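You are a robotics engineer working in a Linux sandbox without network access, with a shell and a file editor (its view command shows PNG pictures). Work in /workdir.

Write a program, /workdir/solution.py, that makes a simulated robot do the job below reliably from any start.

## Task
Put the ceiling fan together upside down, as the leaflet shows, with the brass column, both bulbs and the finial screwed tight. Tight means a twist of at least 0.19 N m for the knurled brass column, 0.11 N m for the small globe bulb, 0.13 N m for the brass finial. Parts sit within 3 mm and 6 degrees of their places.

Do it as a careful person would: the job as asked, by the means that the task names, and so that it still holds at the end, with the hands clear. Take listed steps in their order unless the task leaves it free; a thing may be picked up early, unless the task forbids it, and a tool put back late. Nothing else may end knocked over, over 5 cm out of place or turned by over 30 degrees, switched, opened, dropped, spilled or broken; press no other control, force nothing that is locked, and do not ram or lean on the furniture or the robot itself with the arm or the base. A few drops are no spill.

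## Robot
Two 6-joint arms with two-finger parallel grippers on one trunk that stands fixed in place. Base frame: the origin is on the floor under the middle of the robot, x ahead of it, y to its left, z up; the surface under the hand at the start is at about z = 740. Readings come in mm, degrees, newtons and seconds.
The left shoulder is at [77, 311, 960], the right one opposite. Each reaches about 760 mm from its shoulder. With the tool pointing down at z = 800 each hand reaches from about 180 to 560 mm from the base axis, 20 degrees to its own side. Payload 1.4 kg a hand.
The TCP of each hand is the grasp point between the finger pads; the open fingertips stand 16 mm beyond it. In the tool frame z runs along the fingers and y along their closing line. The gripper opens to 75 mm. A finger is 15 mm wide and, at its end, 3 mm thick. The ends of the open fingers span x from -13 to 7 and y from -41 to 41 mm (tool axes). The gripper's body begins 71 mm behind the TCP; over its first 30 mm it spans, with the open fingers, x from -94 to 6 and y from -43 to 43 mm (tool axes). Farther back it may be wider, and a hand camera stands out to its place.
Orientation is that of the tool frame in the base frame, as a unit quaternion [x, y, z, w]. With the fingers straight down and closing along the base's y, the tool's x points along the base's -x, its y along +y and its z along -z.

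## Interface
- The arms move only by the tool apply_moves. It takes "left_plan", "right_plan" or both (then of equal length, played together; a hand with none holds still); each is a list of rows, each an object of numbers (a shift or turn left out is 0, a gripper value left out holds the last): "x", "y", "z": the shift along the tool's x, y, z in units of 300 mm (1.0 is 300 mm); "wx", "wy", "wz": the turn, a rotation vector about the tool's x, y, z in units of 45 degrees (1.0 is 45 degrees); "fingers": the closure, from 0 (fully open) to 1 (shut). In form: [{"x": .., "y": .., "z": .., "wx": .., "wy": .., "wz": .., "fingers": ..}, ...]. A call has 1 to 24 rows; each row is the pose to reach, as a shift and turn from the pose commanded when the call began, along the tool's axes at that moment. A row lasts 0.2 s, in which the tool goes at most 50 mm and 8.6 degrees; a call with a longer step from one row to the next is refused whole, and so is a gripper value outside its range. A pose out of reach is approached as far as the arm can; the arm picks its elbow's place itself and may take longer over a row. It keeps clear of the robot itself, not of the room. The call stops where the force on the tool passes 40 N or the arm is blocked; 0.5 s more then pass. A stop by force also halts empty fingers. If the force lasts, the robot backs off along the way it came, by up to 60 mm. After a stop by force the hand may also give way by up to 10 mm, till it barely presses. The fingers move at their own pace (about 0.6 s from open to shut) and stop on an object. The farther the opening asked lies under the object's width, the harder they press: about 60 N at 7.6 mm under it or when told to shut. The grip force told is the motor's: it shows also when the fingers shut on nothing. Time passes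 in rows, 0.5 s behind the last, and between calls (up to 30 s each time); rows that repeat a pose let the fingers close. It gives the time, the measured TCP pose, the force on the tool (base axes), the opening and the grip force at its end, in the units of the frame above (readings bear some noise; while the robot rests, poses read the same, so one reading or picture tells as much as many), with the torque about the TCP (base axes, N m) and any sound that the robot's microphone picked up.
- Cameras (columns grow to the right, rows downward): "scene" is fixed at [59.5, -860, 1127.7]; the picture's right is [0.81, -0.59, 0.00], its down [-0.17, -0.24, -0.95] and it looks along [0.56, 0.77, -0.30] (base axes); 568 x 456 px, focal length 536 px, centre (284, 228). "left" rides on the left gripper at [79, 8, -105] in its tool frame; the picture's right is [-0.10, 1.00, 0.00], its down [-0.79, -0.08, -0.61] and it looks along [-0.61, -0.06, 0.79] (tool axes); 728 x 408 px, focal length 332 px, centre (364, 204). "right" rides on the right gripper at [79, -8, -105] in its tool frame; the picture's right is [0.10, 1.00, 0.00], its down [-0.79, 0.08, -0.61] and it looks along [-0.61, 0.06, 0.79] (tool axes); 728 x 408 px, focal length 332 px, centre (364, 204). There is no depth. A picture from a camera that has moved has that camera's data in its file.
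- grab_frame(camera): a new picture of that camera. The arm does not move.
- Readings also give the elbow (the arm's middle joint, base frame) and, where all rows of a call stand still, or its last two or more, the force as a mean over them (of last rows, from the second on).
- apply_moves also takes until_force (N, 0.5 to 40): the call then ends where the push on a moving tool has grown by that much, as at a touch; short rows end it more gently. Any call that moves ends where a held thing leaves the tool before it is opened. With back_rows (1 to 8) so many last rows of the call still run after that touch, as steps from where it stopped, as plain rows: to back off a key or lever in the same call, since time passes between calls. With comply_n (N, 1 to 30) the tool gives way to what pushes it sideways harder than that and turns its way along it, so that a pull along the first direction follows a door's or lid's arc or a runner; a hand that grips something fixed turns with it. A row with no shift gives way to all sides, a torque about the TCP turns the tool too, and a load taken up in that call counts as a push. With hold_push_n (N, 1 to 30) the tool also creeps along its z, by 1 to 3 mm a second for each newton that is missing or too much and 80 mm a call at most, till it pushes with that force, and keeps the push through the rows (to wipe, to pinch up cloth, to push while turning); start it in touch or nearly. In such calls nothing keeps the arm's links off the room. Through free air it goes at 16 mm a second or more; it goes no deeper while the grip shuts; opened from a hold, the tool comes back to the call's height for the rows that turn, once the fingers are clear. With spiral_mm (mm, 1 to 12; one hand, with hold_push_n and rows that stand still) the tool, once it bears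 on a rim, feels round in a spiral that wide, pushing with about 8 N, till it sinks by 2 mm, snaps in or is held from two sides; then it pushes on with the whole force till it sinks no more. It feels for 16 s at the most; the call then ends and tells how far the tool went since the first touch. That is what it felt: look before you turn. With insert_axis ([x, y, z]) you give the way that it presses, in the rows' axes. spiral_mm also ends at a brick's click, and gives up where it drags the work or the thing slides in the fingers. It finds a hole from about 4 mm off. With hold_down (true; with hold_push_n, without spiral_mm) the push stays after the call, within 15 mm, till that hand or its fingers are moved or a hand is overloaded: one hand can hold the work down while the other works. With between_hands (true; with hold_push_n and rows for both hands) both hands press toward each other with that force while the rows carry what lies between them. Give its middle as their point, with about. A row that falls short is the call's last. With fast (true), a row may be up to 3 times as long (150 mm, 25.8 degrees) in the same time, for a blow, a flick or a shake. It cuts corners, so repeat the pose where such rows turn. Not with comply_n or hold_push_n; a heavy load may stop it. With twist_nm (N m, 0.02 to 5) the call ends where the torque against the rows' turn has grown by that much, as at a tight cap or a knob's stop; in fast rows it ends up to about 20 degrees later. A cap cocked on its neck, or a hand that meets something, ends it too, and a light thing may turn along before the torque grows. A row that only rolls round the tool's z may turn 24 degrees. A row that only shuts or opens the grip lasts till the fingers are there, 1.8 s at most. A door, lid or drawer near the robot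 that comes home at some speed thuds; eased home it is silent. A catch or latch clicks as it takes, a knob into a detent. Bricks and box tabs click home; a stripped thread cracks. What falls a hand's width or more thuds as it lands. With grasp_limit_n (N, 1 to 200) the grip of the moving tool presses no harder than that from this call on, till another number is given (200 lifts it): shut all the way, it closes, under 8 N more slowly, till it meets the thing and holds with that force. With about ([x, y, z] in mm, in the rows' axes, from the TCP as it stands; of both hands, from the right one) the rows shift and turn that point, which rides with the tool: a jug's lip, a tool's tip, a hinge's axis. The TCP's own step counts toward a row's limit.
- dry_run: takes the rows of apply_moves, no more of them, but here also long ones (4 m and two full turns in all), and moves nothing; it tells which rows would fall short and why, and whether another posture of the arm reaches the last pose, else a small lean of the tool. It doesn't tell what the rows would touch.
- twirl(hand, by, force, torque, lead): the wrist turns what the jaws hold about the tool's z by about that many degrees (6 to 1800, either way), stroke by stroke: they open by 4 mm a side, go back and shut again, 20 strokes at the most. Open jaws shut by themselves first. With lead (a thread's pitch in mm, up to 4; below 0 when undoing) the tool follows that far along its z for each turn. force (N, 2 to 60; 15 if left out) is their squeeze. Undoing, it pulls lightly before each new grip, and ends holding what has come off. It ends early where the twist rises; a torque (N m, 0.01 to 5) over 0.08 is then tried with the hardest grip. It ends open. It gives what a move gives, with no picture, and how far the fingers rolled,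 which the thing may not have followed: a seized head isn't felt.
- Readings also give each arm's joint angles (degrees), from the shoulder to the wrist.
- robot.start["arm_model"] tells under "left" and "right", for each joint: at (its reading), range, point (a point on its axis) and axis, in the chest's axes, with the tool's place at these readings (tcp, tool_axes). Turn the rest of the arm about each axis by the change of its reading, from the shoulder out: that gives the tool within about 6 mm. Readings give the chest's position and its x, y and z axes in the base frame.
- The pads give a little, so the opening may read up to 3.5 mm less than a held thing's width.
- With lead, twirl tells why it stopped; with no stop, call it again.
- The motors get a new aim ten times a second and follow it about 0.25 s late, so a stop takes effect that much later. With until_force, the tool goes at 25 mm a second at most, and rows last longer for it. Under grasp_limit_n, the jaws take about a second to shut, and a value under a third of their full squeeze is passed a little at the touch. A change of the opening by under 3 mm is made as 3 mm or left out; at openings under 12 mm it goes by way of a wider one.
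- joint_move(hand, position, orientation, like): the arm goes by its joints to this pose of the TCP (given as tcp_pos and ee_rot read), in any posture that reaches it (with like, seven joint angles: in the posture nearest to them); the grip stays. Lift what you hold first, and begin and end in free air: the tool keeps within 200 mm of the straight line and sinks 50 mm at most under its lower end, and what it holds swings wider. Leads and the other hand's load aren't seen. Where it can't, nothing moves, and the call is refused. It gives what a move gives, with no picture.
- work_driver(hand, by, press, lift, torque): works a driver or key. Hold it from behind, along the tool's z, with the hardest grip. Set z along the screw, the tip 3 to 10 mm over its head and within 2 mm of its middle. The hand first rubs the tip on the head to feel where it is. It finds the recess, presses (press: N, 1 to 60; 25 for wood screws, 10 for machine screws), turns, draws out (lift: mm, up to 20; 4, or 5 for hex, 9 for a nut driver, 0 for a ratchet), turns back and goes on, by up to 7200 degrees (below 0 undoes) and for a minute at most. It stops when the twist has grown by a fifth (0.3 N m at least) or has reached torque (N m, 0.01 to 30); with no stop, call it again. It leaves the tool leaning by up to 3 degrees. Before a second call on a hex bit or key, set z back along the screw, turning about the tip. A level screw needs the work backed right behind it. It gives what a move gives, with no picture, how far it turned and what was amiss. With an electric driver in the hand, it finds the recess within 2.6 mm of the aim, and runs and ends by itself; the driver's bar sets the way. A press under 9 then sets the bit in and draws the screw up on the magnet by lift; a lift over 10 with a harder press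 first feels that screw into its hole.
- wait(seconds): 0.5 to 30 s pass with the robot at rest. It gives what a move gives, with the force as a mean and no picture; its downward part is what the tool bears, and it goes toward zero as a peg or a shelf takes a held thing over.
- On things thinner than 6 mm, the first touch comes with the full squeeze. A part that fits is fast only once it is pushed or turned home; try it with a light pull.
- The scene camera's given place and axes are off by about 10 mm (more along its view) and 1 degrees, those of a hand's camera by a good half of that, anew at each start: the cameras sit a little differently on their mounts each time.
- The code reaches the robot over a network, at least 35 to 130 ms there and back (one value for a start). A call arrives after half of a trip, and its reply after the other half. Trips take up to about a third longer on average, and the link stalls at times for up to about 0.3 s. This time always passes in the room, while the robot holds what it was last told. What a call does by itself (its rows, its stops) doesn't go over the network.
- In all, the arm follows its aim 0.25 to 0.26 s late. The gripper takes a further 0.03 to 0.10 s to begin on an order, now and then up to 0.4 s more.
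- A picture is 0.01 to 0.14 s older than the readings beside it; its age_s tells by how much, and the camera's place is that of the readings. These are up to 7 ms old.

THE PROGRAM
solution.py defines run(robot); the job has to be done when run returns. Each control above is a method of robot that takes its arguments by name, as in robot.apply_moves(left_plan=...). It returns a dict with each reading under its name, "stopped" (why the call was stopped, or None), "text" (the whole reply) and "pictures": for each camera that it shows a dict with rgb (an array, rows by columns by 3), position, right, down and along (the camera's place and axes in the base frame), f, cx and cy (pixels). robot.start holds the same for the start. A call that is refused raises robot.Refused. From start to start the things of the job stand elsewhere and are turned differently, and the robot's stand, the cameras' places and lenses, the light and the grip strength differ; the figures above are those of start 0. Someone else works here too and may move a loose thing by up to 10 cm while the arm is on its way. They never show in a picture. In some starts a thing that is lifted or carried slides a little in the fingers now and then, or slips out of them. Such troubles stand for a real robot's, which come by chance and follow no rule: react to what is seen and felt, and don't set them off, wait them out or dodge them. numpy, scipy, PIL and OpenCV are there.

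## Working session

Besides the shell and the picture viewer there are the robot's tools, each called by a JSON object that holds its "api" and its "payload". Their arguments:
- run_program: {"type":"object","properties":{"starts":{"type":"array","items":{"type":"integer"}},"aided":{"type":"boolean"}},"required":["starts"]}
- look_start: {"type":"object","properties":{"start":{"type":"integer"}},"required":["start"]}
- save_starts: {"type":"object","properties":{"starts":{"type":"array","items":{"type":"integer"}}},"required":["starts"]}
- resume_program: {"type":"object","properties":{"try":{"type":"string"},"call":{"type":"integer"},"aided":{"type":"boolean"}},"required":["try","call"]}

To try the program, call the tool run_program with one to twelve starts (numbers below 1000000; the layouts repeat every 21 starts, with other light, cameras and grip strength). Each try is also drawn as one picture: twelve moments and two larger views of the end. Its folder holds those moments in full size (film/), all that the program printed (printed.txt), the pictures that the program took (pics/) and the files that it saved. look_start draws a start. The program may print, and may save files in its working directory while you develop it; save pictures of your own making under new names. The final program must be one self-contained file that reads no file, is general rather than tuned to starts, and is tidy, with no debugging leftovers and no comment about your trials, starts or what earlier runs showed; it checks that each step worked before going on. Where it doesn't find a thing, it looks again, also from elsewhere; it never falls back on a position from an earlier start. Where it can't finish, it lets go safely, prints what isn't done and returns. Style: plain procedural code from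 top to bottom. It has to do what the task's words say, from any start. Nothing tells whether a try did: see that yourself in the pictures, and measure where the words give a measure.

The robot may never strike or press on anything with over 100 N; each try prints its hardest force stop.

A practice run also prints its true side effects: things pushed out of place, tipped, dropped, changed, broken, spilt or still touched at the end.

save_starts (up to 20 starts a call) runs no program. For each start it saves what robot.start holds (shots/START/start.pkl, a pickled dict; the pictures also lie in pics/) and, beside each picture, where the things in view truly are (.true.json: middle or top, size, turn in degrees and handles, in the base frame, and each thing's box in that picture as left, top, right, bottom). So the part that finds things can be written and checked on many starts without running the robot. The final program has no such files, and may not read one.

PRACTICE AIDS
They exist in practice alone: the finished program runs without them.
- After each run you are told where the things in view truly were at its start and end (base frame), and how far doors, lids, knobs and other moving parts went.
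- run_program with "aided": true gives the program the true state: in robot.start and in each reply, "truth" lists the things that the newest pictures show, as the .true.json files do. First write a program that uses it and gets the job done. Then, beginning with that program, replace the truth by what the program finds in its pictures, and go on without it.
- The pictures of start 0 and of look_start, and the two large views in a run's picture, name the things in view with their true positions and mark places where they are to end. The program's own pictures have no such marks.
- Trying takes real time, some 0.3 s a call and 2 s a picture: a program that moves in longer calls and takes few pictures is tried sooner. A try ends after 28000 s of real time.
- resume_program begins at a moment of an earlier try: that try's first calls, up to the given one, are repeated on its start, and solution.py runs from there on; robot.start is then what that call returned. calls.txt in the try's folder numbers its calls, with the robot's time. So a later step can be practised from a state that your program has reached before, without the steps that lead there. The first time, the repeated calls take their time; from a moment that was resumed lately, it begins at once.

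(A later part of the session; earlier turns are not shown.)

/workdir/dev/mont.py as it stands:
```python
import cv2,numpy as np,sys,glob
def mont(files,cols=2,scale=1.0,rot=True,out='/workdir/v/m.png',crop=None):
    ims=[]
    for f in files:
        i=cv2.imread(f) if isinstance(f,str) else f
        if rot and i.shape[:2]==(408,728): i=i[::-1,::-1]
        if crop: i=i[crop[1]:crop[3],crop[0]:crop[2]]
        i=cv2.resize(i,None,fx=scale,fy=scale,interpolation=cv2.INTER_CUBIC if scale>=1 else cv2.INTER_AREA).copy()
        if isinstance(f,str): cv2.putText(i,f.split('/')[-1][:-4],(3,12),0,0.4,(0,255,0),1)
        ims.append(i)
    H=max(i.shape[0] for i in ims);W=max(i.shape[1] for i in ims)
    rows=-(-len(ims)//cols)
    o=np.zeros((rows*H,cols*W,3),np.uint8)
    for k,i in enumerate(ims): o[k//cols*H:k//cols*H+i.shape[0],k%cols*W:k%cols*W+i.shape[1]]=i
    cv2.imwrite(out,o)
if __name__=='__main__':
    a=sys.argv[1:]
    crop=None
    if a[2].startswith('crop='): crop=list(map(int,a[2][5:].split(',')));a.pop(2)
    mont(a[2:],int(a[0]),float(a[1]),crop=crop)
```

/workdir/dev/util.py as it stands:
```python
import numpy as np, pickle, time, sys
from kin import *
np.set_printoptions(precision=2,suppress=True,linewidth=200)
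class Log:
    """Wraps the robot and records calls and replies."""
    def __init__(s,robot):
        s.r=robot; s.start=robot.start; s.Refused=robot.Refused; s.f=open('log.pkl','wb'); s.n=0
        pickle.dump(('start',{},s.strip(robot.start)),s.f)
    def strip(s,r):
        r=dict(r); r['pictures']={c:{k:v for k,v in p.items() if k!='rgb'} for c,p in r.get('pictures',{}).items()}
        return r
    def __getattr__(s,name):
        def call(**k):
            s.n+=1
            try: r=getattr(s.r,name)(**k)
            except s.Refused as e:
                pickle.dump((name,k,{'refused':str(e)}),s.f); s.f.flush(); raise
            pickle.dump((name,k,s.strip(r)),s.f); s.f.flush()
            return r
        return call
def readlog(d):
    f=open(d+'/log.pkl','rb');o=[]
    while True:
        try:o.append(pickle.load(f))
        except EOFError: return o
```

```bash
cd /workdir; cat src/g_room.py src/h_move.py; cat dev/exp1.py dev/hooks.py dev/show.py
```

```text
# ---------------------------------------------------------------- room to move
# Scenes are lists of (shape, pose) that an arm has to keep clear of.

PEDESTAL = bulk(block(-200, 160, 500, 600, 870))
FELT_BODY = bulk(block(-245, 245, 520, -30, 0))
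SIDE_WALL = bulk(block(0, 1200, 200, TABLE, 900))


def other_hand(hand):
    return HANDS[hand == "left"]


def on_hand(name):
    parent = job.frames[name][0]
    return parent in HANDS or parent != "world" and on_hand(parent)


def scene_of(without=(), arm=None):
    """The standing parts, what lies beyond the board's sides and back, and an arm with its load."""
    scene = [(SHAPES[kind_of(name)], pose_of_frame(name)) for name in parts()
             if name not in without and (not on_hand(name) or job.frames[name][0] == arm)]
    board = pose_of_frame("board") if "board" in job.frames else shift(560, -25, FELT)
    scene += [(FELT_BODY, board), (PEDESTAL, np.eye(4)), (SIDE_WALL, shift(0, board[1, 3] + 880, 0)),
              (SIDE_WALL, shift(0, board[1, 3] - 880, 0)), (SIDE_WALL, shift(board[0, 3] + 560, -600, 0) @ spin(Z, 90))]
    return scene + (arm_shapes(arm) if arm else [])


def skin_of(shape):
    if "skin" not in shape:
        shape["skin"] = skin(shape, 30 if any(shape is link for link in ARM_SHAPES.values()) else 9)
    return shape["skin"]


def gaps(points, scene, reach):
    """For each row of points, its least distance to the scene and the table, up to reach."""
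    least = np.minimum(points[..., 2].min(1) - TABLE, reach)
    rows, points = np.repeat(np.arange(len(points)), points.shape[1]), points.reshape(-1, 3)
    order = np.argsort(points[:, 2])
    rows, points = rows[order], points[order]
    for shape, pose in scene:
        corners = apply(pose, np.vstack(shape["solids"]))
        low, high = corners.min(0) - reach, corners.max(0) + reach
        below = points[:np.searchsorted(points[:, 2], high[2])]
        near = np.flatnonzero(((below > low) & (below < high)).all(1))
        local = apply(inv(pose), points[near])
        for planes, middle, radius in hulls(shape) if len(near) else []:
            close = np.flatnonzero(length(local - middle) < radius + reach)
            np.minimum.at(least, rows[near[close]], (local[close] @ planes[:, :3].T + planes[:, 3]).max(1))
    return least


def clearance(hand, angles, scene, opening=None, loaded=True, reach=30):
    """The room that the arm has, with or without its load, in each of these postures."""
    links = true_links(hand, np.reshape(angles, (-1, 6)))
    bodies = bodies_of(hand, opening)[1:None if loaded else 5]
    points = np.concatenate([apply(links[:, link] @ pose, skin_of(shape)) for shape, link, pose in bodies], 1)
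    return gaps(points.astype(np.float32), scene, reach).reshape(np.shape(angles)[:-1])


def leeway(angles):
    """How far a posture is from the joints' limits."""
    return np.minimum(angles - LOWEST, HIGHEST - angles).min(-1)


def between(a, b, step):
    """Postures from a to b, without a, at most step degrees apart."""
    count = int(np.abs(b - a).max() / step) + 1
    return a + (b - a) * np.arange(1, count + 1)[:, None] / count


def straight(a, b, step=4.0):
    """Poses on the straight way from a to b, without a."""
    way, swing = b[:3, 3] - a[:3, 3], turn_of(b @ inv(a))
    count = int(max(length(way), 2 * length(swing)) / step) + 1
    part = np.arange(1, count + 1)[:, None] / count
    return shift(way * part) @ turn(swing * part, a[:3, 3]) @ a


def route(hand, goal):
    """A path of postures to the goal that keeps clear of everything, by a lazily checked road map."""
    scene, ends = scene_of(arm=other_hand(hand)), np.array([job.angles[hand], goal])
    room = clearance(hand, ends, scene)
    tools = true_links(hand, ends)[:, 6]
    lifted = angles_for(hand, shift(np.outer([25, 50, 90, 150], Z))[:, None] @ tools).reshape(-1, 6)
    dice = np.random.default_rng(0)
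    around = ends[0] + dice.random((160, 1)) * (ends[1] - ends[0]) + dice.normal(size=(160, 6)) * 18 - [0, 18, 0, 0, 0, 0]
    nodes, checked = ends, set()
    for more in (ends[:0], lifted, around[:40], around[40:]):
        more = more[leeway(more) > -5].clip(LOWEST, HIGHEST)
        nodes = np.vstack([nodes, more[clearance(hand, more, scene) > 15] if len(more) else more])
        costs = 10 + length((nodes[:, None] - nodes) * [1.5, 1.5, 1.2, 0.7, 0.7, 0.5])
        for _ in range(40):
            for a, b in [pair for pair, free in checked if not free]:
                costs[a, b] = costs[b, a] = np.inf
            before = dijkstra(costs, indices=1, return_predecessors=True)[1]
            if before[0] < 0:
                break
            stops = [0]
            while stops[-1] != 1:
                stops.append(before[stops[-1]])
            for pair in zip(stops, stops[1:]):
                if (pair, True) not in checked:
                    path = between(*nodes[list(pair)], 2.5)
                    away = length(true_links(hand, path)[:, None, 6, :3, 3] - tools[:, :3, 3])
                    needed = np.minimum(20, (room - 2 + 0.15 * away).min(1))
                    checked.add((pair, bool((clearance(hand, path, scene, reach=20) >= needed).all())))
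                    if (pair, False) in checked:
                        break
            else:
                return nodes[stops[1:]]
    raise Failed("no free way for the %s arm" % hand)


# ---------------------------------------------------------------- moving the soft arms
# A joint is a spring with friction, so its aim has to lead the wanted angle: by the friction
# in the direction of motion, by its speed, and by the torque that it is to give.

STIFFNESS = np.array([1.4, 1.4, 1.4, 0.175, 0.175, 0.175])      # N m per degree
FRICTION = np.array([0.48, 1.3, 1.15, 0.9, 0.7, 0.76])          # degrees
LEAD = np.array([0.06, 0.06, 0.06, 0.2, 0.24, 0.24])            # seconds
ROW = 0.2                                                       # seconds


def tool_of(hand):
    return pose_of_frame(hand)


def aim_at_rest(hand):
    """Makes the commanded pose known again, by commanding the one that the hand has."""
    pose = link_poses(hand, job.angles[hand])[6]
    job.aims[hand] = pose
    try:
        take_readings(job.robot.joint_move(hand=hand, position=pose[:3, 3].tolist(),
                                           orientation=Rotation.from_matrix(pose[:3, :3]).as_quat().tolist()))
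    except job.robot.Refused:
        pass


def play(hand, aims, **options):
    """Sends joint aims as rows, adding rows where a step would be too long."""
    poses = [job.aims[hand]]
    for pose in link_poses(hand, np.clip(aims, LOWEST - [0, 0, 7, 0, 0, 0], HIGHEST))[:, 6]:
        step = six_of(inv(poses[-1]) @ pose)
        count = int(max(length(step[:3]) / 48, length(step[3:]) / 8.3)) + 1
        poses += [poses[-1] @ nudge(step * k / count) for k in range(1, count)] + [pose]
    for first in range(1, len(poses), 24):
        rows = six_of(inv(poses[first - 1]) @ np.array(poses[first:first + 24])) / [300, 300, 300, 45, 45, 45]
        plan = [dict(zip(("x", "y", "z", "wx", "wy", "wz"), row)) for row in rows.tolist()]
        take_readings(job.robot.apply_moves(**{hand + "_plan": plan}, **options))
        job.aims[hand] = poses[first + len(plan) - 1]
        if job.reply["stopped"]:
            reason = job.reply["stopped"]
            aim_at_rest(hand)
            raise Failed("the %s arm was stopped: %s" % (hand, reason))


def holding_aims(hand, angles, push=0 * Z, twist=0.0):
    """The aims at which the joints bear the load, and press with a force and a twist about the vertical."""
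    poses = link_poses(hand, angles)
    torques = joint_torques(poses, poses[..., 6, :3, 3], push, twist * Z) - load_torques(hand, poses)
    return angles + torques / STIFFNESS


def follow(hand, path, pace=1.0, push=0 * Z, twist=0.0):
    """Moves through a path of postures, easing in and out, and leaves the joints at rest."""
    corners = np.vstack([job.angles[hand], path])
    path = np.vstack([corners[0]] + [between(a, b, 2.0) for a, b in zip(corners, corners[1:])])
    tools = link_poses(hand, path)[:, 6]
    steps = six_of(inv(tools[:-1]) @ tools[1:])
    rows = np.maximum.reduce([length(steps[:, :3]) / 34, length(steps[:, 3:]) / 6.5, np.abs(np.diff(path, axis=0)).max(1) / 8])
    gone = np.r_[0, np.cumsum(rows + 1e-6)] / pace
    count = int(gone[-1]) + 2
    speed = np.minimum(np.minimum(np.arange(count) + 0.7, np.arange(count)[::-1] + 0.5) / 2, 1)
    marks = np.r_[0, np.cumsum(speed)] / speed.sum() * gone[-1]
    angles = np.array([np.interp(marks, gone, joint) for joint in path.T]).T
    moves = np.diff(angles, axis=0)
    sides = np.clip(moves * min(count, 6) / 0.12, -1, 1)
    ahead = (moves + np.vstack([moves[1:], np.zeros(6)])) / 2 / ROW
    aims = holding_aims(hand, angles[1:], push, twist)
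    moving = aims + FRICTION * sides
    play(hand, np.vstack([moving + LEAD * ahead, moving[-1], moving[-1], aims[-1]]))


def slide(hand, tool, pace=0.5, **pressing):
    """Moves the tool straight to a pose."""
    follow(hand, angles_for(hand, straight(tool_of(hand), tool)), pace, **pressing)


def travel(hand, angles):
    if np.abs(angles - job.angles[hand]).max() > 0.5:
        follow(hand, route(hand, angles))


def pause(seconds=0.5):
    take_readings(job.robot.wait(seconds=seconds))


def set_fingers(hand, opening, squeeze=200):
    take_readings(job.robot.apply_moves(**{hand + "_plan": [dict(fingers=1 - opening / 75)]}, grasp_limit_n=squeeze))


def look(camera, *names):
    """Takes a picture and sights the named parts in it; tells for each how much of it was in view, and matched."""
    picture = prepare(job.robot.grab_frame(camera=camera)["pictures"][camera])
    return {name: sight(picture, camera, name) for name in names if name in job.frames}


def viewpoint(hand, target, score, scene, distances=(190, 250, 320, 400), pitches=(15, 35, 50, 65)):
    """A posture from which the hand's camera has a free view of the target points, and that scores well."""
    middle = target.mean(0)
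    yaw, pitch, distance = (a.ravel() for a in np.meshgrid(
        heading(middle - SHOULDERS[hand]) + np.arange(-75, 76, 15), pitches, distances))
    tools = tool_pose(0 * Z, yaw, pitch)
    eyes = middle - rotate(tools, [-0.37, 0, 0.93]) * distance[:, None]
    tools[:, :3, 3] = eyes - rotate(tools, job.frames[hand + " camera"][1][:3, 3])
    angles = angles_for(hand, tools)
    scores = score(eyes) - np.abs(angles - job.angles[hand]).max(1) / 400
    order = np.flatnonzero(leeway(angles) > 4)
    best = (-np.inf, None)
    for k in order[np.argsort(-scores[order])][:60]:
        if scores[k] > best[0] and clearance(hand, angles[k], scene) >= 25:
            behind = np.zeros(len(target), bool)
            for shape, pose in scene:
                behind |= hidden(apply(inv(pose), target), apply(inv(pose), eyes[k]), shape, -0.5)
            best = max(best, (scores[k] - 2 * behind.mean(), angles[k]), key=lambda pair: pair[0])
    return best[1]
GRIP=dict(cover=(26,(-3,0,6),72,40),pan=(18.5,(-3,0,5),48,50),shade=(100.5,(-1,0,8),62,40),washer=(7.5,(0,0,12),55,25),column=(36,(-5,0,0),48,40),finial=(11,(-1,0,9),45,30),bulb=(38.6,(-3,0,3),52,20),motor=(125,(-4,0,3),40,200))
def upright(name,yaw,pitch):
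    z,pad,o,f=GRIP[kind_of(name)];return tool_pose(apply(pose_of_frame(name),z*Z),yaw,pitch)@shift(-np.array(pad))
def home(h): travel(h,angles_for(h,tool_pose([300,SHOULDERS[h][1]*1.1,1020],0,15)))
def miss(h,T): return six_of(inv(shift(T[:3,3]))@tool_of(h)@inv(T)@shift(T[:3,3])).round(1)
def take(h,name,G,opening,squeeze,lift=40):
    rel=inv(pose_of_frame(name))@G;back=unit(Z-.7*G[:3,2]);set_fingers(h,opening)
    travel(h,angles_for(h,shift(back*55)@G));look(h,name,'board','motor')
    slide(h,shift(back*18)@pose_of_frame(name)@rel);look(h,name)
    G=pose_of_frame(name)@rel;slide(h,G,.3);say('at',name,miss(h,G))
    if length(miss(h,G)[:3])>2.5: slide(h,G,.3);say('at',name,miss(h,G))
    look(h,name);set_fingers(h,0,squeeze);say('gripped',state(h))
    if name=='motor': return
    hold=inv(tool_of(h))@pose_of_frame(name);attach(name,h,hold,[1.5,1.5,1.5,2,3,2])
    slide(h,shift(0,0,lift)@tool_of(h),.3);say('lifted',state(h));look(h,name);say('in hand',six_of(inv(hold)@job.frames[name][1]).round(1))
def watch(h,point,r=8,elev=10):
    o=other_hand(h);own=unit(pose_of_frame(h+' camera')[:3,3]-point)
    target=point+np.array([[0,0,0],[r,0,0],[-r,0,0],[0,r,0],[0,-r,0],[0,0,r],[0,0,2*r]])
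    q=viewpoint(o,target,lambda e:-length(e-point)/300-np.abs(unit(e-point)@own)-np.abs(np.degrees(np.arcsin(unit(e-point)[:,2]))-elev)/60,scene_of(arm=h))
    if opening_of(o)<70: set_fingers(o,75)
    travel(o,q)
def creep(h,change,drag,preload=0):
    q=job.angles[h];s=np.sign(change)*(np.abs(change)>.04);goal=holding_aims(h,q+change*np.abs(s));f=drag[(s>0).astype(int),np.arange(6)]
    play(h,[goal+s*f+change*[0,0,0,.6,.6,.6]+preload]+[goal+s*f+preload]*2+[goal+preload])
    drag[(s>0).astype(int),np.arange(6)]=np.clip(f+.7*s*(q+change-job.angles[h]),.6*FRICTION,1.7*FRICTION)
def goal_for(name,seat,round_):
    goal=pose_of_frame('motor')@seat
    if round_: goal=goal@spin(Z,heading((inv(goal)@pose_of_frame(name))[:3,0]))
    return goal
def offset(name,seat,round_,tip=0*Z):
    g=goal_for(name,seat,round_)@shift(tip);return six_of(inv(g)@pose_of_frame(name)@shift(tip))*1
def off_w(name,seat,round_,tip=0*Z):
    g=goal_for(name,seat,round_);o=offset(name,seat,round_,tip);return np.r_[rotate(g,o[:3]),rotate(g,o[3:])].round(1)
def both(h,name,refs):
    look(h,name,*refs);look(other_hand(h),name,*refs)
def line_up(h,name,seat,round_,refs,tip=0*Z,hover=8,tol=.4):
    drag=np.array([FRICTION,FRICTION])
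    for k in range(3):
        slide(h,shift(0,0,hover)@goal_for(name,seat,round_)@inv(job.frames[name][1]),.3);both(h,name,refs);o=off_w(name,seat,round_,tip);say('coarse',o)
        if length(o[:2])<3 and length(o[3:])<1.2 and o[2]>hover-3: break
    for k in range(10):
        P=true_links(h,job.angles[h]);p=apply(pose_of_frame(name),tip);J=np.radians(np.cross(joint_axes(P),p-P[:6,:3,3])).T
        d=np.linalg.solve(J[:,[1,3,4]],apply(goal_for(name,seat,round_),tip)-p);e=J[:2,3:5]@d[1:]
        say('fine',off_w(name,seat,round_,tip),e)
        if length(e)<tol:
            if k and not seen: both(h,name,refs);seen=True;continue
            return J,drag
        creep(h,np.r_[0,0,0,d[1:]*(length(J[:2,3:5].T*d[1:,None])>tol/2),0],drag);seen=False
    return J,drag
def enter(h,name,seat,round_,refs,depth,tip=0*Z,**k):
    J,drag=line_up(h,name,seat,round_,refs,tip,**k);o=off_w(name,seat,round_,tip)
    creep(h,np.array([0,-(o[2]+depth)/J[2,1],0,0,0,0]),drag);say('entered?',off_w(name,seat,round_,tip),state(h));both(h,name,refs);say('   seen',off_w(name,seat,round_,tip))
def let_go(h,name,opening,seat,refs):
    set_fingers(h,opening);attach(name,'motor',inv(pose_of_frame('motor'))@pose_of_frame(name),[1,1,4,2,2,2]);both(h,name,refs)
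    say('released',off_w(name,seat,kind_of(name) not in('pan','paddle')))
def leave(h): T=tool_of(h);slide(h,shift(unit(Z-.7*T[:3,2])*55)@T)
def truth(name):
    say('truth',[(t['name'],t['centre'],t['yaw'],t['tilt']) for t in job.robot.grab_frame(camera='scene').get('truth',[]) if KIND.get(t['name']) in name]);DEV.n+=1
    with open('looks.pkl','ab') as f: pickle.dump((DEV.n,'scene',(),snapshot(),snapshot()),f)
def over(h,name,seat,yaw,rise=35):
    T=shift(0,0,rise)@pose_of_frame('motor')@seat@inv(job.frames[name][1])
    if yaw is not None: T=spin(Z,yaw-heading(T[:3,1])+90,(pose_of_frame('motor')@seat)[:3,3])@T
    travel(h,angles_for(h,T))
def stack(h,name,z,pitch,yaw,pyaw,top=STUD_TOP,refs=('motor',)):
    k=kind_of(name);rnd=k!='pan'
    take(h,name,upright(name,heading(pose_of_frame(name)[:3,3]-SHOULDERS[h]) if yaw is None else yaw,pitch),*GRIP[k][2:])
    entry=shift(0,0,top)@spin(Z,0 if rnd else 90*round(heading((inv(pose_of_frame('motor'))@pose_of_frame(name))[:3,0])/90))
    over(h,name,entry,pyaw);watch(h,apply(pose_of_frame('motor'),top*Z));both(h,name,refs)
    enter(h,name,entry,rnd,refs,5)
    seat=shift(0,0,z-top)@entry
    for level in [l for l in (top-15,top-35,top-55) if l>z+8]+[z-2]:
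        slide(h,shift(0,0,level-z)@goal_for(name,seat,rnd)@inv(job.frames[name][1]),.15);say('down',level-z,off_w(name,seat,rnd),state(h))
    both(h,name,refs);say('seen',off_w(name,seat,rnd));let_go(h,name,GRIP[k][2],seat,refs);leave(h);truth([k,'motor'])
def swing(h,axis,by,pace,push,drop=0,twist=0):
    T=tool_of(h);n=int(abs(by)/3)+1;u=np.arange(1,n+1)/n
    follow(h,angles_for(h,shift(np.outer(u*drop,-Z))@spin(Z,by*u,axis)@T),pace,push=-push*Z,twist=twist)
def screw(h,name,seat,refs,yaws,pitch,strokes,push=3,opening=None,squeeze=None):
    k=kind_of(name);axis=(pose_of_frame('motor')@seat)[:3,3]
    for i in range(strokes):
        y0=heading(tool_of(h)[:3,1])-90
        follow(h,[job.angles[h]],push=-push*Z);say('pressed',off_w(name,seat,True),state(h))
        for part in (1,2):
            y=heading(tool_of(h)[:3,1])-90;want=y0+(yaws[1]-y0)*part/2
            swing(h,axis,want-y,.6,push);say(' stroke',i,'yaw %.1f of %.1f'%(heading(tool_of(h)[:3,1])-90,want),off_w(name,seat,True),state(h),job.reply['text'].split('sound')[1:])
        follow(h,[job.angles[h]]);let_go(h,name,opening or GRIP[k][2]-10,seat,refs)
        if i%2==0: truth([k,'motor'])
        ys=np.linspace(heading(tool_of(h)[:3,1])-90,yaws[0],12)[1:];follow(h,angles_for(h,upright(name,ys,pitch)),.9);say('back',miss(h,upright(name,yaws[0],pitch)))
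        set_fingers(h,0,squeeze or GRIP[k][3]);say('regripped',miss(h,upright(name,yaws[0],pitch)),state(h));attach(name,h,inv(tool_of(h))@pose_of_frame(name),[1,1,1,1,1,1])
def shove(h,goal):
    rel=inv(pose_of_frame('motor'))@tool_of(h);start=tool_of(h)
    for k in range(4):
        T=goal@rel;d=miss(h,T)
        if length(d[:2])<4 and abs(d[5])<3: break
        way=-d[:3]*[1,1,0];arc=-np.radians(d[5])*45;n=np.hypot(length(way),arc)
        slide(h,T,.35,push=(7+2*k)*way/n,twist=(.33+.08*k)*arc/n);say('shoved',miss(h,T),state(h))
    follow(h,[job.angles[h]]);set_fingers(h,40);attach('motor','world',shift(0,0,FELT-(tool_of(h)@inv(rel))[2,3])@shift((tool_of(h)@inv(rel))[:3,3])@spin(Z,heading((tool_of(h)@inv(rel))[:3,0])),[5,5,.3,.1,.1,4]);look(h,'motor');leave(h);look(h,'board','motor');say('motor',six_of(pose_of_frame('motor')));truth(['motor'])
def paddle(h,name,head,pitch=-10,at=30):
    G=pose_of_frame(name)@tool_pose([at,0,7],0,pitch)@shift(3,0,-5);take(h,name,G,42,200,45)
    m=heading(pose_of_frame('motor')[:3,0]);a=45+90*round((head-m-45)/90);seat=spin(Z,a)@shift(SOCKET_AT,0,SOCKET_TOP);entry=shift(0,0,21)@seat
    over(h,name,entry,None,25);watch(h,(pose_of_frame('motor')@seat)[:3,3]+3*Z,elev=15);both(h,name,['motor'])
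    enter(h,name,entry,False,['motor'],5,tip=-21*Z)
    for level,push in ((10,0),(0,0),(0,4),(0,8),(0,14),(0,0)):
        slide(h,shift(0,0,level)@goal_for(name,seat,False)@inv(job.frames[name][1]),.15,push=-push*Z);say('down',level,push,off_w(name,seat,False),state(h),job.reply['text'].split('sound')[1:])
    both(h,name,['motor']);say('seen',off_w(name,seat,False));let_go(h,name,40,seat,['motor']);leave(h);both(h,name,['motor']);say('left',off_w(name,seat,False));truth(['paddle','motor'])
def begin(robot):
    job.robot=Log(robot);begin_tracking(robot.start);job.aims={}
    for h in HANDS: aim_at_rest(h)
    truth_init(robot.start['truth'],2)
    if 'board' not in job.frames: attach('board','world',pose_of_frame('motor')@shift(20,0,0),[3,3,.2,.1,.1,1])
    for h,y in (('left',-35),('right',35)):
        for yaw,p in ((0,15),(y,40)):
            travel(h,angles_for(h,tool_pose([350,SHOULDERS[h][1]*.8,1000],yaw,p)));look(h,'motor','board',*[n for n in parts() if n not in('motor','board')])
"""Development hooks: logging of looks and moves. exec'd into the program's globals."""
import copy
DEV=SimpleNamespace(f=None,n=0,save=True)
def say(*a):
    if DEV.f is None: DEV.f=open('trace.txt','w')
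    print('%6.1f'%job.reply['t'],*a,file=DEV.f,flush=True)
def tilt_of(T): return angle_between(T[:3,2],Z)
def state(h):
    r=job.reply;return 'F %s M %s o %.1f g %.0f'%(np.array(r.get(h+'_mean force',r[h+'_contact_force'])).round(1),np.array(r[h+'_torque']),r[h+'_opening'],r[h+'_grasp_force'])
def snapshot(): return {k:copy.deepcopy(v) for k,v in vars(job).items() if k not in('robot','reply')}|{'reply':{k:v for k,v in job.reply.items() if k!='pictures'}}
_sight=sight
def sight(picture,camera,name,*a,**k):
    before=pose_of_frame(name);eye=pose_of_frame(camera+' camera');out=_sight(picture,camera,name,*a,**k)
    m=middle_of(name);d=apply(inv(pose_of_frame(camera+' camera'))@pose_of_frame(name),m)-apply(inv(eye)@before,m)
    DEV.seen.append('%s %d/%.2f%s'%(name,out[0],out[1],d.round(1)));return out
DEV.seen=[]
_look=look
def look(camera,*names,**k):
    DEV.seen=[];before=snapshot();out=_look(camera,*names,**k);DEV.n+=1
    say('  look#%d'%DEV.n,camera,'; '.join(DEV.seen))
    after=snapshot();after['cov']=None;before['cov']=before['cov'].astype(np.float32)
    with open('looks.pkl','ab') as f: pickle.dump((DEV.n,camera,names,before,after),f)
    return out
_follow=follow
def follow(hand,path,*a,**k):
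    q0=job.angles[hand];_follow(hand,path,*a,**k);path=np.reshape(path,(-1,6))
    with open('moves.pkl','ab') as f: pickle.dump((hand,q0,path,a,k,job.angles[hand],weight_torques(hand,job.angles[hand]),riders(hand)),f)
"""show.py run look-numbers [scale] [cols] [crop]"""
from lib import *
def looks(run):
    d='/workdir/runs/'+run;f=open(d+'/looks.pkl','rb');o=[]
    files={c:sorted([p for p in glob.glob(d+'/pics/*_%s.png'%c)],key=lambda f:int(os.path.basename(f).split('_')[0])) for c in ('left','right','scene')}
    grabs=[(k['camera'],r['pictures'][k['camera']]['position']) for n,k,r in readlog(d) if n=='grab_frame'];pos={}
    for c in files:
        mine=[p for cc,p in grabs if cc==c];have=[(p,json.load(open(p[:-4]+'.json'))['position']) for p in files[c][1:]];out=[]
        for p in mine:
            hit=[i for i,(_,q) in enumerate(have) if np.abs(np.array(p)-q).max()<.06]
            out.append(have[hit[0]][0] if hit else None)
            if hit: have=have[hit[0]+1:]
        files[c]=out
    while True:
        try: e=pickle.load(f)
        except Exception: return o
        o.append((*e,files[e[1]].pop(0) if files[e[1]] else None))
def restore(s):
    for k,v in s.items(): setattr(job,k,copy.deepcopy(v))
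    if job.cov is not None: job.cov=job.cov.astype(float)
import copy
if __name__=='__main__':
    L=looks(sys.argv[1]);ims=[];a=sys.argv[3:];s=float(a[0]) if a else .7;crop=eval(a[2]) if len(a)>2 else None
    for n in eval('['+sys.argv[2]+']'):
        e=L[abs(n)-1];restore(e[4]);ims.append(draw(loadpic(e[5]),e[1],[x for x in e[2] if x in job.frames] if n>0 else [],s=s,crop=crop,label='%d %s'%(n,e[1])))
    mont(ims,int(a[1]) if len(a)>1 else 3,1,rot=False)
```

```bash
cd /workdir; cat dev/lib.py; cat solution.py; ls runs/011_start1 runs/011_start1/pics | head -60; cat runs/011_start1/trace.txt | head -120
```

```text
import glob,json,pickle,sys,os,time
for _f in sorted(glob.glob('/workdir/src/*.py')): exec(compile(open(_f).read(),_f,'exec'))
np.set_printoptions(precision=2,suppress=True,linewidth=200)
from mont import mont
from util import Log
def rawpic(path):
    j=json.load(open(path[:-4]+'.json')); j['rgb']=cv2.imread(path)[...,::-1]; return j
def loadpic(path):
    j=rawpic(path); p=prepare(j); p['path']=path; p['raw']=j['rgb']; return p
def readlog(d):
    f=open(d+'/log.pkl','rb');o=[]
    while True:
        try:o.append(pickle.load(f))
        except Exception: return o
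def shot_truth(k):
    T={}
    for c in ('scene','left','right'):
        for t in json.load(open(f'/workdir/shots/{k}/pics/000_{c}.true.json'))['things']:
            if all(u['centre']!=t['centre'] for u in T.setdefault(t['name'],[])): T[t['name']].append(t)
    return T
def plot(panels,cols=3,W=420,H=300,out='/workdir/v/m.png'):
    """panels: list of (title,[(x,y,bgr,line)])"""
    ims=[]
    for title,series in panels:
        im=np.full((H,W,3),255,np.uint8);xs=np.concatenate([s[0] for s in series]);ys=np.concatenate([s[1] for s in series])
        lo=np.array([xs.min(),ys.min()]);hi=np.array([xs.max(),ys.max()]);sp=(hi-lo)+1e-9;lo=lo-.05*sp;sp=sp*1.1
        f=lambda x,y:(int((x-lo[0])/sp[0]*(W-1)),int(H-1-(y-lo[1])/sp[1]*(H-1)))
        for a in (0,1):
            st=10**np.floor(np.log10(sp[a]/3));st*=1 if sp[a]/st<9 else 2 if sp[a]/st<18 else 5
            for v in np.arange(np.ceil(lo[a]/st),(lo[a]+sp[a])/st)*st:
                p=f(v,v);c=(150,)*3 if abs(v)<1e-9 else (225,)*3
                cv2.line(im,(p[0],0) if a==0 else (0,p[1]),(p[0],H) if a==0 else (W,p[1]),c);cv2.putText(im,'%g'%round(v,6),(p[0]+2,H-3) if a==0 else (2,p[1]-2),0,.35,(0,0,0))
        for x,y,c,line in series:
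            P=[f(a,b) for a,b in zip(x,y)]
            for p in P: cv2.circle(im,p,2,c,-1)
            if line: cv2.polylines(im,[np.array(P)],False,c)
        cv2.putText(im,title,(40,14),0,.5,(0,0,0));cv2.rectangle(im,(0,0),(W-1,H-1),(0,0,0));ims.append(im)
    mont(ims,cols,1,out=out)
COL=[(0,0,255),(255,0,0),(0,160,0),(0,0,0),(200,0,200),(0,160,200)]
def pose_of(r,h):
    T=shift(np.array(r[h+'_tcp_pos']));T[:3,:3]=Rotation.from_quat(r[h+'_ee_rot']).as_matrix();return T
KIND={'ceiling fan motor':'motor','fan paddle':'paddle','hub cover':'cover','lamp pan':'pan','amber lamp shade':'shade','thick black washer':'washer','knurled brass column':'column','small globe bulb':'bulb','brass finial':'finial','tan felt board':'board'}
def draw(pic,camera,names=None,s=1.5,crop=None,rot=True,label=None):
    im=cv2.resize(np.ascontiguousarray(pic['raw'][...,::-1]),None,fx=s,fy=s,interpolation=cv2.INTER_CUBIC)
    back=inv(pose_of_frame(camera+' camera'))
    for n in (parts() if names is None else names):
        sh,bl=(finger_outline(n,opening_of(n)),[]) if n in HANDS else (SHAPES[kind_of(n)],[(a,back@b,c) for a,b,c in blinds_for(camera,n)])
        T=back@pose_of_frame(n);l=visible_lines(pic,sh,T,bl);px,nn=trace(pic,l,T)
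        for p,d,t in zip(px,unit(nn),l['tones']):
            f=lambda p:tuple(int(v) for v in ((p+0.5)*s-0.5)*16)
            cv2.circle(im,f(p),10,(0,255,0),-1,cv2.LINE_AA,4)
            if t: cv2.line(im,f(p),f(p+2*d),(0,255,255),1,cv2.LINE_AA,4)
    if rot and pic['raw'].shape[0]==408: im=im[::-1,::-1]
    if crop: im=im[int(crop[1]*s):int(crop[3]*s),int(crop[0]*s):int(crop[2]*s)]
    im=np.ascontiguousarray(im)
    if label: cv2.putText(im,label,(3,14),0,.5,(0,255,255),1)
    return im
def frames_of(run):
    """yields (call index, last reply, camera, path) for each grab_frame of a logged run"""
    d='/workdir/runs/'+run;log=readlog(d);last=log[0][2]
    files={c:[f for f in sorted(glob.glob(d+'/pics/*_%s.png'%c),key=lambda f:int(os.path.basename(f).split('_')[0]))][1:] for c in ('left','right','scene')}
    for i,(n,k,r) in enumerate(log):
        if 'left_tcp_pos' in r: last=r
        if n=='grab_frame' and files[k['camera']]: yield i,last,k['camera'],files[k['camera']].pop(0)
def start_of(run):
    d='/workdir/runs/'+run;s=dict(readlog(d)[0][2]);s['pictures']={c:rawpic(f'{d}/pics/000_{c}.png') for c in ('left','right','scene')};return s
def truth_pose(t):
    k=KIND[t['name']];c=np.array(t['centre'])
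    if k=='paddle': return shift(c)@spin(Z,t['yaw'])@spin(Y,t['tilt'])@shift(-123.7,0,4.5)
    if k=='board': return shift(c[0],c[1],749)@spin(Z,t['yaw']+90)
    return shift(c[0],c[1],c[2]-t['size'][2]/2 if t['tilt'] else 749)@spin(Z,t['yaw']+90)
def truth_init(things,spread=.5,skip=('bulb','finial')):
    n={}
    for t in things:
        k=KIND.get(t['name'])
        if k is None or k in skip: continue
        n[k]=n.get(k,0)+1;name=k+(' %d'%n[k] if k in('paddle','bulb') else '')
        attach(name,'world',truth_pose(t),[4,4,4,3,3,3] if k=='paddle' or t['tilt'] else [spread,spread,.2,.1,.1,.5])
import sys
sys.path.insert(0,'/workdir/dev')
exec(open('/workdir/dev/lib.py').read())
for f in ('hooks','exp1'): exec(compile(open('/workdir/dev/%s.py'%f).read(),f,'exec'))
def run(robot):
    begin(robot);k=int(os.getcwd().split('start')[-1])
    if k==1:
        stack('left','cover',COLLAR_TOP,50,None,-30)
        stack('left','pan',COLLAR_TOP+33.8,50,0,None,refs=('motor','cover'))
        h='left';take(h,'column',upright('column',heading(pose_of_frame('column')[:3,3]-SHOULDERS[h]),48),48,40)
        entry=shift(0,0,STUD_TOP);over(h,'column',entry,-5,25);watch(h,apply(pose_of_frame('motor'),STUD_TOP*Z));both(h,'column',['motor','pan'])
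        enter(h,'column',entry,True,['motor','pan'],4)
        screw(h,'column',shift(0,0,160.3),['motor','pan'],(5,-65),52,10)
    else:
        h='right';m=pose_of_frame('motor');take(h,'motor',upright('motor',heading(m[:3,0]),48),40,200)
        shove(h,shift(-65,-10,0)@m)
        ps=sorted([n for n in parts() if 'paddle' in n],key=lambda n:pose_of_frame(n)[1,3])
        paddle(h,ps[1],135)
        home('left');m=pose_of_frame('motor');take(h,'motor',upright('motor',heading(m[:3,0])+90,40),40,200)
        shove(h,m@spin(Z,-90))
runs/011_start1:
calls.txt
film
film.png
log.pkl
looks.pkl
moves.pkl
pics
printed.txt
solution.py
trace.txt

runs/011_start1/pics:
000_left.json
000_left.png
000_right.json
000_right.png
000_scene.json
000_scene.png
004_left.json
004_left.png
007_left.json
007_left.png
010_right.json
010_right.png
012_right.json
012_right.png
016_left.json
016_left.png
019_left.json
019_left.png
021_left.json
021_left.png
025_left.json
025_left.png
029_left.json
029_left.png
030_right.json
030_right.png
032_left.json
032_left.png
033_right.json
033_right.png
035_left.json
035_left.png
037_right.json
037_right.png
039_left.json
039_left.png
040_right.json
040_right.png
055_left.json
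055_left.png
056_right.json
056_right.png
063_left.json
063_left.png
064_right.json
064_right.png
066_left.json
   5.0   look#1 left motor 359/0.59[-4.8 10.5  0.5]; board 256/0.54[ 0.3 -0.2 -0.4]; paddle 1 194/0.73[ 2.9 -3.3  3.7]; paddle 2 187/0.63[ 0.7 -1.9  2.5]; paddle 3 7/0.46[ 0.1 -0.3  0.1]; paddle 4 0/0.00[0. 0. 0.]; cover 102/0.78[-0.4 -0.5 -0.5]; pan 115/0.63[ 1.2 -0.9 -1.2]; shade 35/0.85[ 0.6 -0.4  0.3]; washer 48/0.82[-1.9 -0.  -0.2]; column 88/0.74[-1.3  0.   0.1]
   8.9   look#2 left motor 276/0.58[ 2.1 -0.3  0.1]; board 260/0.51[ 0.   0.  -0.7]; paddle 1 0/0.00[0. 0. 0.]; paddle 2 23/0.83[-0.9  0.2  0.1]; paddle 3 123/0.52[ 0.5 -2.6  1.1]; paddle 4 115/0.56[ 0.8 -2.5  1.3]; cover 111/0.75[-0.  -0.1 -0.3]; pan 190/0.65[ 0.4  0.3 -1.7]; shade 32/0.77[ 0.5 -0.2  0.3]; washer 29/0.66[0.  0.1 0.2]; column 75/0.70[-0.3  0.3 -0. ]
  11.6   look#3 right motor 332/0.64[10.9 -7.8 -4.6]; board 181/0.66[-0.3 -0.1  0.3]; paddle 1 0/0.00[0. 0. 0.]; paddle 2 50/0.58[ 0.   0.3 -0.7]; paddle 3 186/0.69[-0.2  1.3  1. ]; paddle 4 204/0.78[-0.8  0.3  0.3]; cover 118/0.78[-0.1  0.1  0.3]; pan 172/0.65[-0.4  0.6  0.5]; shade 39/0.79[ 0.3 -0.3  0.3]; washer 49/0.88[ 0.4 -0.  -0.1]; column 93/0.71[ 0.1 -0.   0. ]
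  15.4   look#4 right motor 315/0.63[-1.5  0.3  0. ]; board 212/0.54[-0.3 -0.  -0.1]; paddle 1 123/0.61[ 0.   0.6 -0.9]; paddle 2 164/0.54[ 0.  -0.1  0.3]; paddle 3 0/0.00[0. 0. 0.]; paddle 4 0/0.00[0. 0. 0.]; cover 70/0.75[ 0.  -0.1  0. ]; pan 91/0.60[-0.2  0.   0. ]; shade 26/0.79[-0.4  0.2 -0.5]; washer 0/0.00[0. 0. 0.]; column 75/0.74[ 0.1  0.1 -0. ]
  20.0   look#5 left cover 164/0.75[-1.   2.9 -0. ]; board 39/0.55[-0.  -0.2 -0. ]; motor 303/0.63[ 0.1  0.3 -0.3]
  22.4   look#6 left cover 183/0.74[ 0.   0.1 -0.1]
  24.5 at cover [-1.6  0.8 -0.9 -0.   0.1  0.1]
  24.5   look#7 left cover 148/0.77[-0.7 -0.  -0.2]
  27.0 gripped F [-0.1  0.3 -0. ] M [ 0.   -0.02  0.01] o 53.3 g 33
  29.3 lifted F [ 2.   0.2 -2.5] M [0.02 0.02 0.02] o 53.3 g 33
  29.3   look#8 left cover 130/0.68[-0.2  0.1 -0.2]
  29.3 in hand [-0.2 -0.1  0.1  0.   0.1 -0. ]
  36.2   look#9 left cover 130/0.59[0. 0. 0.]; motor 26/0.35[0. 0. 0.]
  36.2   look#10 right cover 51/0.52[ 1.6  0.2 -2.7]; motor 79/0.66[-0.2  1.6  1.4]
  39.0   look#11 left cover 129/0.63[0. 0. 0.]; motor 41/0.71[ 1.9 -0.2 -0.2]
  39.0   look#12 right cover 60/0.55[ 0.4  0.3 -0.3]; motor 79/0.66[0.1 0.1 0.3]
  39.0 coarse [ 1.4 -3.2 14.7 -0.9 -1.1 -0. ]
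  41.2   look#13 left cover 130/0.60[0. 0. 0.]; motor 43/0.67[-0.2 -0.  -0.1]
  41.2   look#14 right cover 60/0.56[-0.   0.  -0.2]; motor 80/0.66[0.1 0.  0.2]
  41.2 coarse [ 2.5 -1.6 14.8 -0.8 -1.1 -0. ]
  43.2   look#15 left cover 130/0.60[ 0. -0.  0.]; motor 43/0.63[-0.2 -0.1 -0.1]
  43.2   look#16 right cover 60/0.53[-0.1  0.1 -0.2]; motor 81/0.64[ 0.  -0.   0.1]
  43.2 coarse [ 2.8 -1.9 15.2 -0.8 -1.1 -0. ]
  43.2 fine [ 2.8 -1.9 15.2 -0.8 -1.1 -0. ] [-2.37  1.59]
  45.1 fine [ 3.1 -2.  16.1 -0.9 -1.2 -0. ] [-2.72  1.73]
  46.5 fine [ 2.7 -1.8 15.8 -0.8 -1.1 -0. ] [-2.24  1.47]
  48.0 fine [ 2.9 -1.5 16.  -0.9 -1.1 -0. ] [-2.44  1.17]
  49.5 fine [ 0.9 -1.2 14.8 -0.7 -0.7 -0. ] [-0.48  0.84]
  50.9 fine [ 1.3 -1.  15.  -0.7 -0.7 -0. ] [-0.79  0.66]
  52.4 fine [ 1.3 -1.  15.2 -0.8 -0.7 -0. ] [-0.78  0.69]
  53.8 fine [ 1.4 -0.9 15.3 -0.8 -0.7 -0. ] [-0.89  0.6 ]
  55.3 fine [ 1.4 -1.2 15.4 -0.8 -0.7 -0. ] [-0.9   0.91]
  56.8 fine [ 1.4 -1.3 15.5 -0.7 -0.8 -0. ] [-0.93  0.98]
  59.8 entered? [ 1.8  0.2 -1.1  0.3  0.4 -0. ] F [-1.7 -0.6 -1.4] M [ 0.02 -0.01  0.02] o 53.3 g 33
  59.8   look#17 left cover 130/0.65[0. 0. 0.]; motor 77/0.71[-0.   0.5  0.4]
  59.8   look#18 right cover 88/0.65[ 0.   0.1 -0.2]; motor 72/0.70[-0.  -0.   0.1]
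  59.8    seen [ 1.5  0.3 -1.5  0.4  0.4 -0. ]
  62.5 down 56.400000000000006 [ 8.7 -5.3 72.  -1.8 -2.7 -0. ] F [ 0.4 -0.1 -1.3] M [0.01 0.04 0.03] o 53.3 g 33
  65.5 down 36.400000000000006 [ 15.6 -10.4  70.5  -3.5  -4.9  -0.1] F [-1.2  0.4  2.5] M [0.02 0.11 0.04] o 52.9 g 32
  69.4 down 16.400000000000006 [ 21.1 -14.5  69.1  -5.   -6.9  -0.2] F [-1.9  1.1  4.5] M [0.09 0.13 0.03] o 52.9 g 32
  73.9 down -2.0 [ 25.5 -17.4  66.5  -6.   -8.6  -0.3] F [-2.3  1.7  5.7] M [ 0.11  0.13 -0.03] o 52.9 g 31
  73.9   look#19 left cover 131/0.08[0. 0. 0.]; motor 28/0.71[-1.2  0.2 -0.3]
  73.9   look#20 right cover 101/0.17[0. 0. 0.]; motor 56/0.71[-0.1  0.  -0. ]
  73.9 seen [ 26.2 -16.6  66.5  -5.9  -8.7  -0.3]
  75.6   look#21 left cover 148/0.04[0. 0. 0.]; motor 61/0.63[ 0.1 -0.6 -0.8]
  75.6   look#22 right cover 104/0.12[0. 0. 0.]; motor 49/0.56[-0.  -0.   0.1]
  75.6 released [ 24.8 -15.   50.6  -4.9  -7.4  -0.2]
  78.4 truth [('ceiling fan motor', [563.0, -44.0, 835.0], -90.0, 0), ('hub cover', [793.0, -112.0, 766.0], -151.0, 179)]
  84.2   look#24 left pan 278/0.77[ 1.5 -2.5 -1.6]; board 40/0.44[ 0.1 -0.7 -0.3]; motor 0/0.00[0. 0. 0.]
  86.5   look#25 left pan 287/0.72[ 0.5 -1.1 -0.2]
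  88.9 at pan [ 0.6  0.6  1.6 -0.  -0.2  0.1]
  88.9   look#26 left pan 207/0.67[-0.2 -0.5 -0.2]
  90.8 gripped F [-2.8 -0.   0.1] M [-0.02 -0.19 -0.01] o 31.7 g 56
  93.0 lifted F [ 2.  -0.8 -1.9] M [0.   0.01 0.03] o 31.7 g 55
  93.0   look#27 left pan 211/0.76[-0.1  0.2  0.1]
  93.0 in hand [ 0.1 -0.1  0.2  0.1 -0.1 -0.3]
 100.5   look#28 left pan 211/0.74[0. 0. 0.]; motor 23/0.37[0. 0. 0.]; cover 78/0.09[0. 0. 0.]
 100.5   look#29 right pan 79/0.65[ 0.1 -0.  -0. ]; motor 50/0.67[-0.1 -0.  -0. ]; cover 124/0.12[0. 0. 0.]
 103.5   look#30 left pan 211/0.76[ 0. -0.  0.]; motor 57/0.50[-0.3  0.8  0.5]; cover 44/0.07[0. 0. 0.]
 103.5   look#31 right pan 137/0.49[-0.2 -0.3 -0. ]; motor 47/0.67[-0. -0.  0.]; cover 104/0.17[0. 0. 0.]
 103.5 coarse [ 0.5 -1.9  3.7 -0.  -0.1 -0.1]
 105.8   look#32 left pan 211/0.75[ 0. -0.  0.]; motor 0/0.00[0. 0. 0.]; cover 51/0.17[0. 0. 0.]
 105.8   look#33 right pan 145/0.47[-0.1 -0.3 -0.1]; motor 50/0.64[-0.1 -0.   0. ]; cover 115/0.13[0. 0. 0.]
 105.8 coarse [ 2.7 -3.  13.6 -0.5 -0.7 -0.1]
 108.0   look#34 left pan 211/0.76[ 0. -0.  0.]; motor 41/0.43[1.3 0.  0.5]; cover 49/0.17[0. 0. 0.]
 108.0   look#35 right pan 135/0.54[ 0.  -0.  -0.1]; motor 51/0.67[-0. -0.  0.]; cover 101/0.15[0. 0. 0.]
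 108.0 coarse [ 0.8 -1.4  5.5 -0.1 -0.1 -0.2]
 108.0 fine [ 0.8 -1.4  5.5 -0.1 -0.1 -0.2] [-0.55  1.18]
 110.2 fine [ 0.6 -1.2  5.   0.  -0.  -0.1] [-0.35  1.04]
 111.6 fine [ 1.3 -0.1  5.6  0.2 -0.3  0.1] [-1.06 -0.04]
 113.1 fine [ 1.1  0.2  5.5  0.3 -0.2  0.2] [-0.93 -0.36]
 114.6 fine [ 1.1 -0.3  5.6  0.1 -0.1  0. ] [-0.88  0.11]
 116.3 fine [ 1.2 -0.3  5.7  0.1 -0.1  0. ] [-0.99  0.11]
 117.8 fine [ 0.6 -0.8  5.9  0.1 -0.1 -0.1] [-0.37  0.59]
 119.2 fine [ 0.1 -1.5  5.6  0.1 -0.  -0.1] [0.16 1.26]
 120.7 fine [ 1.   0.1  6.2  0.3 -0.3  0.2] [-0.77 -0.35]
 122.1 fine [ 0.9 -0.4  6.5  0.2 -0.3  0.1] [-0.64  0.2 ]
 125.0 entered? [-0.2 -1.4  0.2  0.4  0.3 -0.1] F [-2.2  2.5 -2.1] M [ 0.02 -0.01  0.  ] o 31.7 g 56
 125.0   look#36 left pan 208/0.74[ 0. -0.  0.]; motor 93/0.60[-0.6 -0.6 -0.8]; cover 39/0.26[0. 0. 0.]
 125.0   look#37 right pan 136/0.51[-0.  0. -0.]; motor 45/0.68[-0. -0.  0.]; cover 94/0.17[0. 0. 0.]
 125.0    seen [ 0.3 -0.9  0.8  0.5  0.2 -0.1]
 128.3 down 22.600000000000023 [ 7.1 -4.9 38.4 -1.7 -2.3  0.2] F [ 0.6 -0.4 -0.2] M [ 0.02  0.05 -0.01] o 31.7 g 55
 131.6 down -2.0 [ 16.8 -10.3  39.3  -3.7  -5.9   1. ] F [-2.4  1.9  5.7] M [0.05 0.13 0.02] o 31.7 g 56
 131.6   look#38 left pan 199/0.73[0. 0. 0.]; motor 0/0.00[0. 0. 0.]; cover 62/0.17[0. 0. 0.]
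 131.6   look#39 right pan 127/0.57[-0.5  1.1 -0. ]; motor 45/0.65[-0. -0.  0.]; cover 104/0.20[0. 0. 0.]
 131.6 seen [ 17.1 -10.7  40.4  -3.9  -6.    1. ]
 134.2   look#40 left pan 192/0.10[0. 0. 0.]; motor 0/0.00[0. 0. 0.]; cover 62/0.22[0. 0. 0.]
 134.2   look#41 right pan 138/0.06[0. 0. 0.]; motor 46/0.72[-0. -0.  0.]; cover 105/0.14[0. 0. 0.]
 134.2 released [ 17.9 -11.6  42.5  -4.1  -6.4   1.1]
 137.3 truth [('ceiling fan motor', [563.0, -44.0, 835.0], -90.0, 0), ('lamp pan', [735.0, -11.0, 762.0], -58.0, 0)]
 142.1   look#43 left column 114/0.65[-0.4  3.   2.6]; board 198/0.53[ 0.2 -0.8 -0.2]; motor 144/0.66[ 0.4 -0.2 -0.2]
 144.3   look#44 left column 89/0.74[-1.6  1.1  0.9]
 146.5 at column [  5.3  -5.  -13.   -1.1  -1.9   0.4]
 148.6 at column [ 8.6 -7.9 -9.2 -2.  -2.9  0.4]
 148.6   look#45 left column 75/0.78[-0.6  0.3  0.2]
 150.6 gripped F [ 0.2 -0.7  0.3] M [ 0.02  0.07 -0.01] o 22.0 g 37
 152.9 lifted F [ 0.6 -0.8 -1. ] M [-0.02  0.02 -0.01] o 22.0 g 36
 152.9   look#46 left column 46/0.79[-0.6  0.6 -1.9]
 152.9 in hand [-1.9  1.1  0.6  0.5  0.4  0. ]
 157.6   look#47 left column 47/0.67[ 0.   0.  -0.1]; motor 0/0.00[0. 0. 0.]; pan 246/0.11[0. 0. 0.]
 157.6   look#48 right column 23/0.43[-0.7 -1.9  0.3]; motor 42/0.71[-0.1 -0.   0. ]; pan 146/0.05[0. 0. 0.]
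 160.4   look#49 left column 47/0.74[ 0.  -0.  -0.2]; motor 0/0.00[0. 0. 0.]; pan 187/0.07[0. 0. 0.]
 160.4   look#50 right column 18/0.52[-0.3 -0.   0. ]; motor 42/0.70[-0.1 -0.   0. ]; pan 157/0.04[0. 0. 0.]
 160.4 coarse [-2.8  0.8  8.7 -1.7 -2.8 -0. ]
 163.6   look#51 left column 46/0.72[ 0.   0.  -0.1]; motor 0/0.00[0. 0. 0.]; pan 187/0.08[0. 0. 0.]
 163.6   look#52 right column 19/0.59[-0.1  0.1  0. ]; motor 42/0.72[-0.1 -0.   0. ]; pan 125/0.10[0. 0. 0.]
 163.6 coarse [-1.  -1.1 10.3 -2.  -3.3 -0. ]
 166.8   look#53 left column 45/0.63[-0.   0.   0.1]; motor 0/0.00[0. 0. 0.]; pan 248/0.09[0. 0. 0.]
 166.8   look#54 right column 19/0.60[-0.1  0.1  0. ]; motor 42/0.72[-0. -0.  0.]; pan 133/0.06[0. 0. 0.]
 166.8 coarse [-0.3 -2.5 13.7 -2.2 -3.4 -0. ]
 166.8 fine [-0.3 -2.5 13.7 -2.2 -3.4 -0. ] [0.72 2.07]
 168.9 fine [-2.4  0.6 -1.  -2.4 -4.8 -0.1] [ 2.47 -0.61]
 170.3 fine [-0.7  1.  -1.7 -3.5 -7.8 -0.2] [ 0.61 -0.91]
 171.8 fine [ -1.    0.8  -1.5  -4.9 -10.2  -0.4] [ 1.03 -0.75]
 173.3 fine [ -0.7   1.2  -1.5  -6.1 -12.8  -0.6] [ 0.62 -1.13]
 174.8 fine [ -0.9   0.4  -1.7  -7.3 -15.1  -0.9] [ 0.88 -0.39]
 176.2 fine [ -0.3   1.1  -1.5  -8.  -18.   -1.2] [ 0.29 -1.11]
 177.7 fine [ -0.1   1.   -1.6  -8.8 -20.5  -1.5] [-0.   -0.91]
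 179.1 fine [ -0.7   0.1  -1.8  -9.6 -22.9  -1.9] [ 0.62 -0.06]
 180.6 fine [ -1.2  -0.4  -1.6 -10.7 -25.3  -2.2] [1.23 0.42]
```

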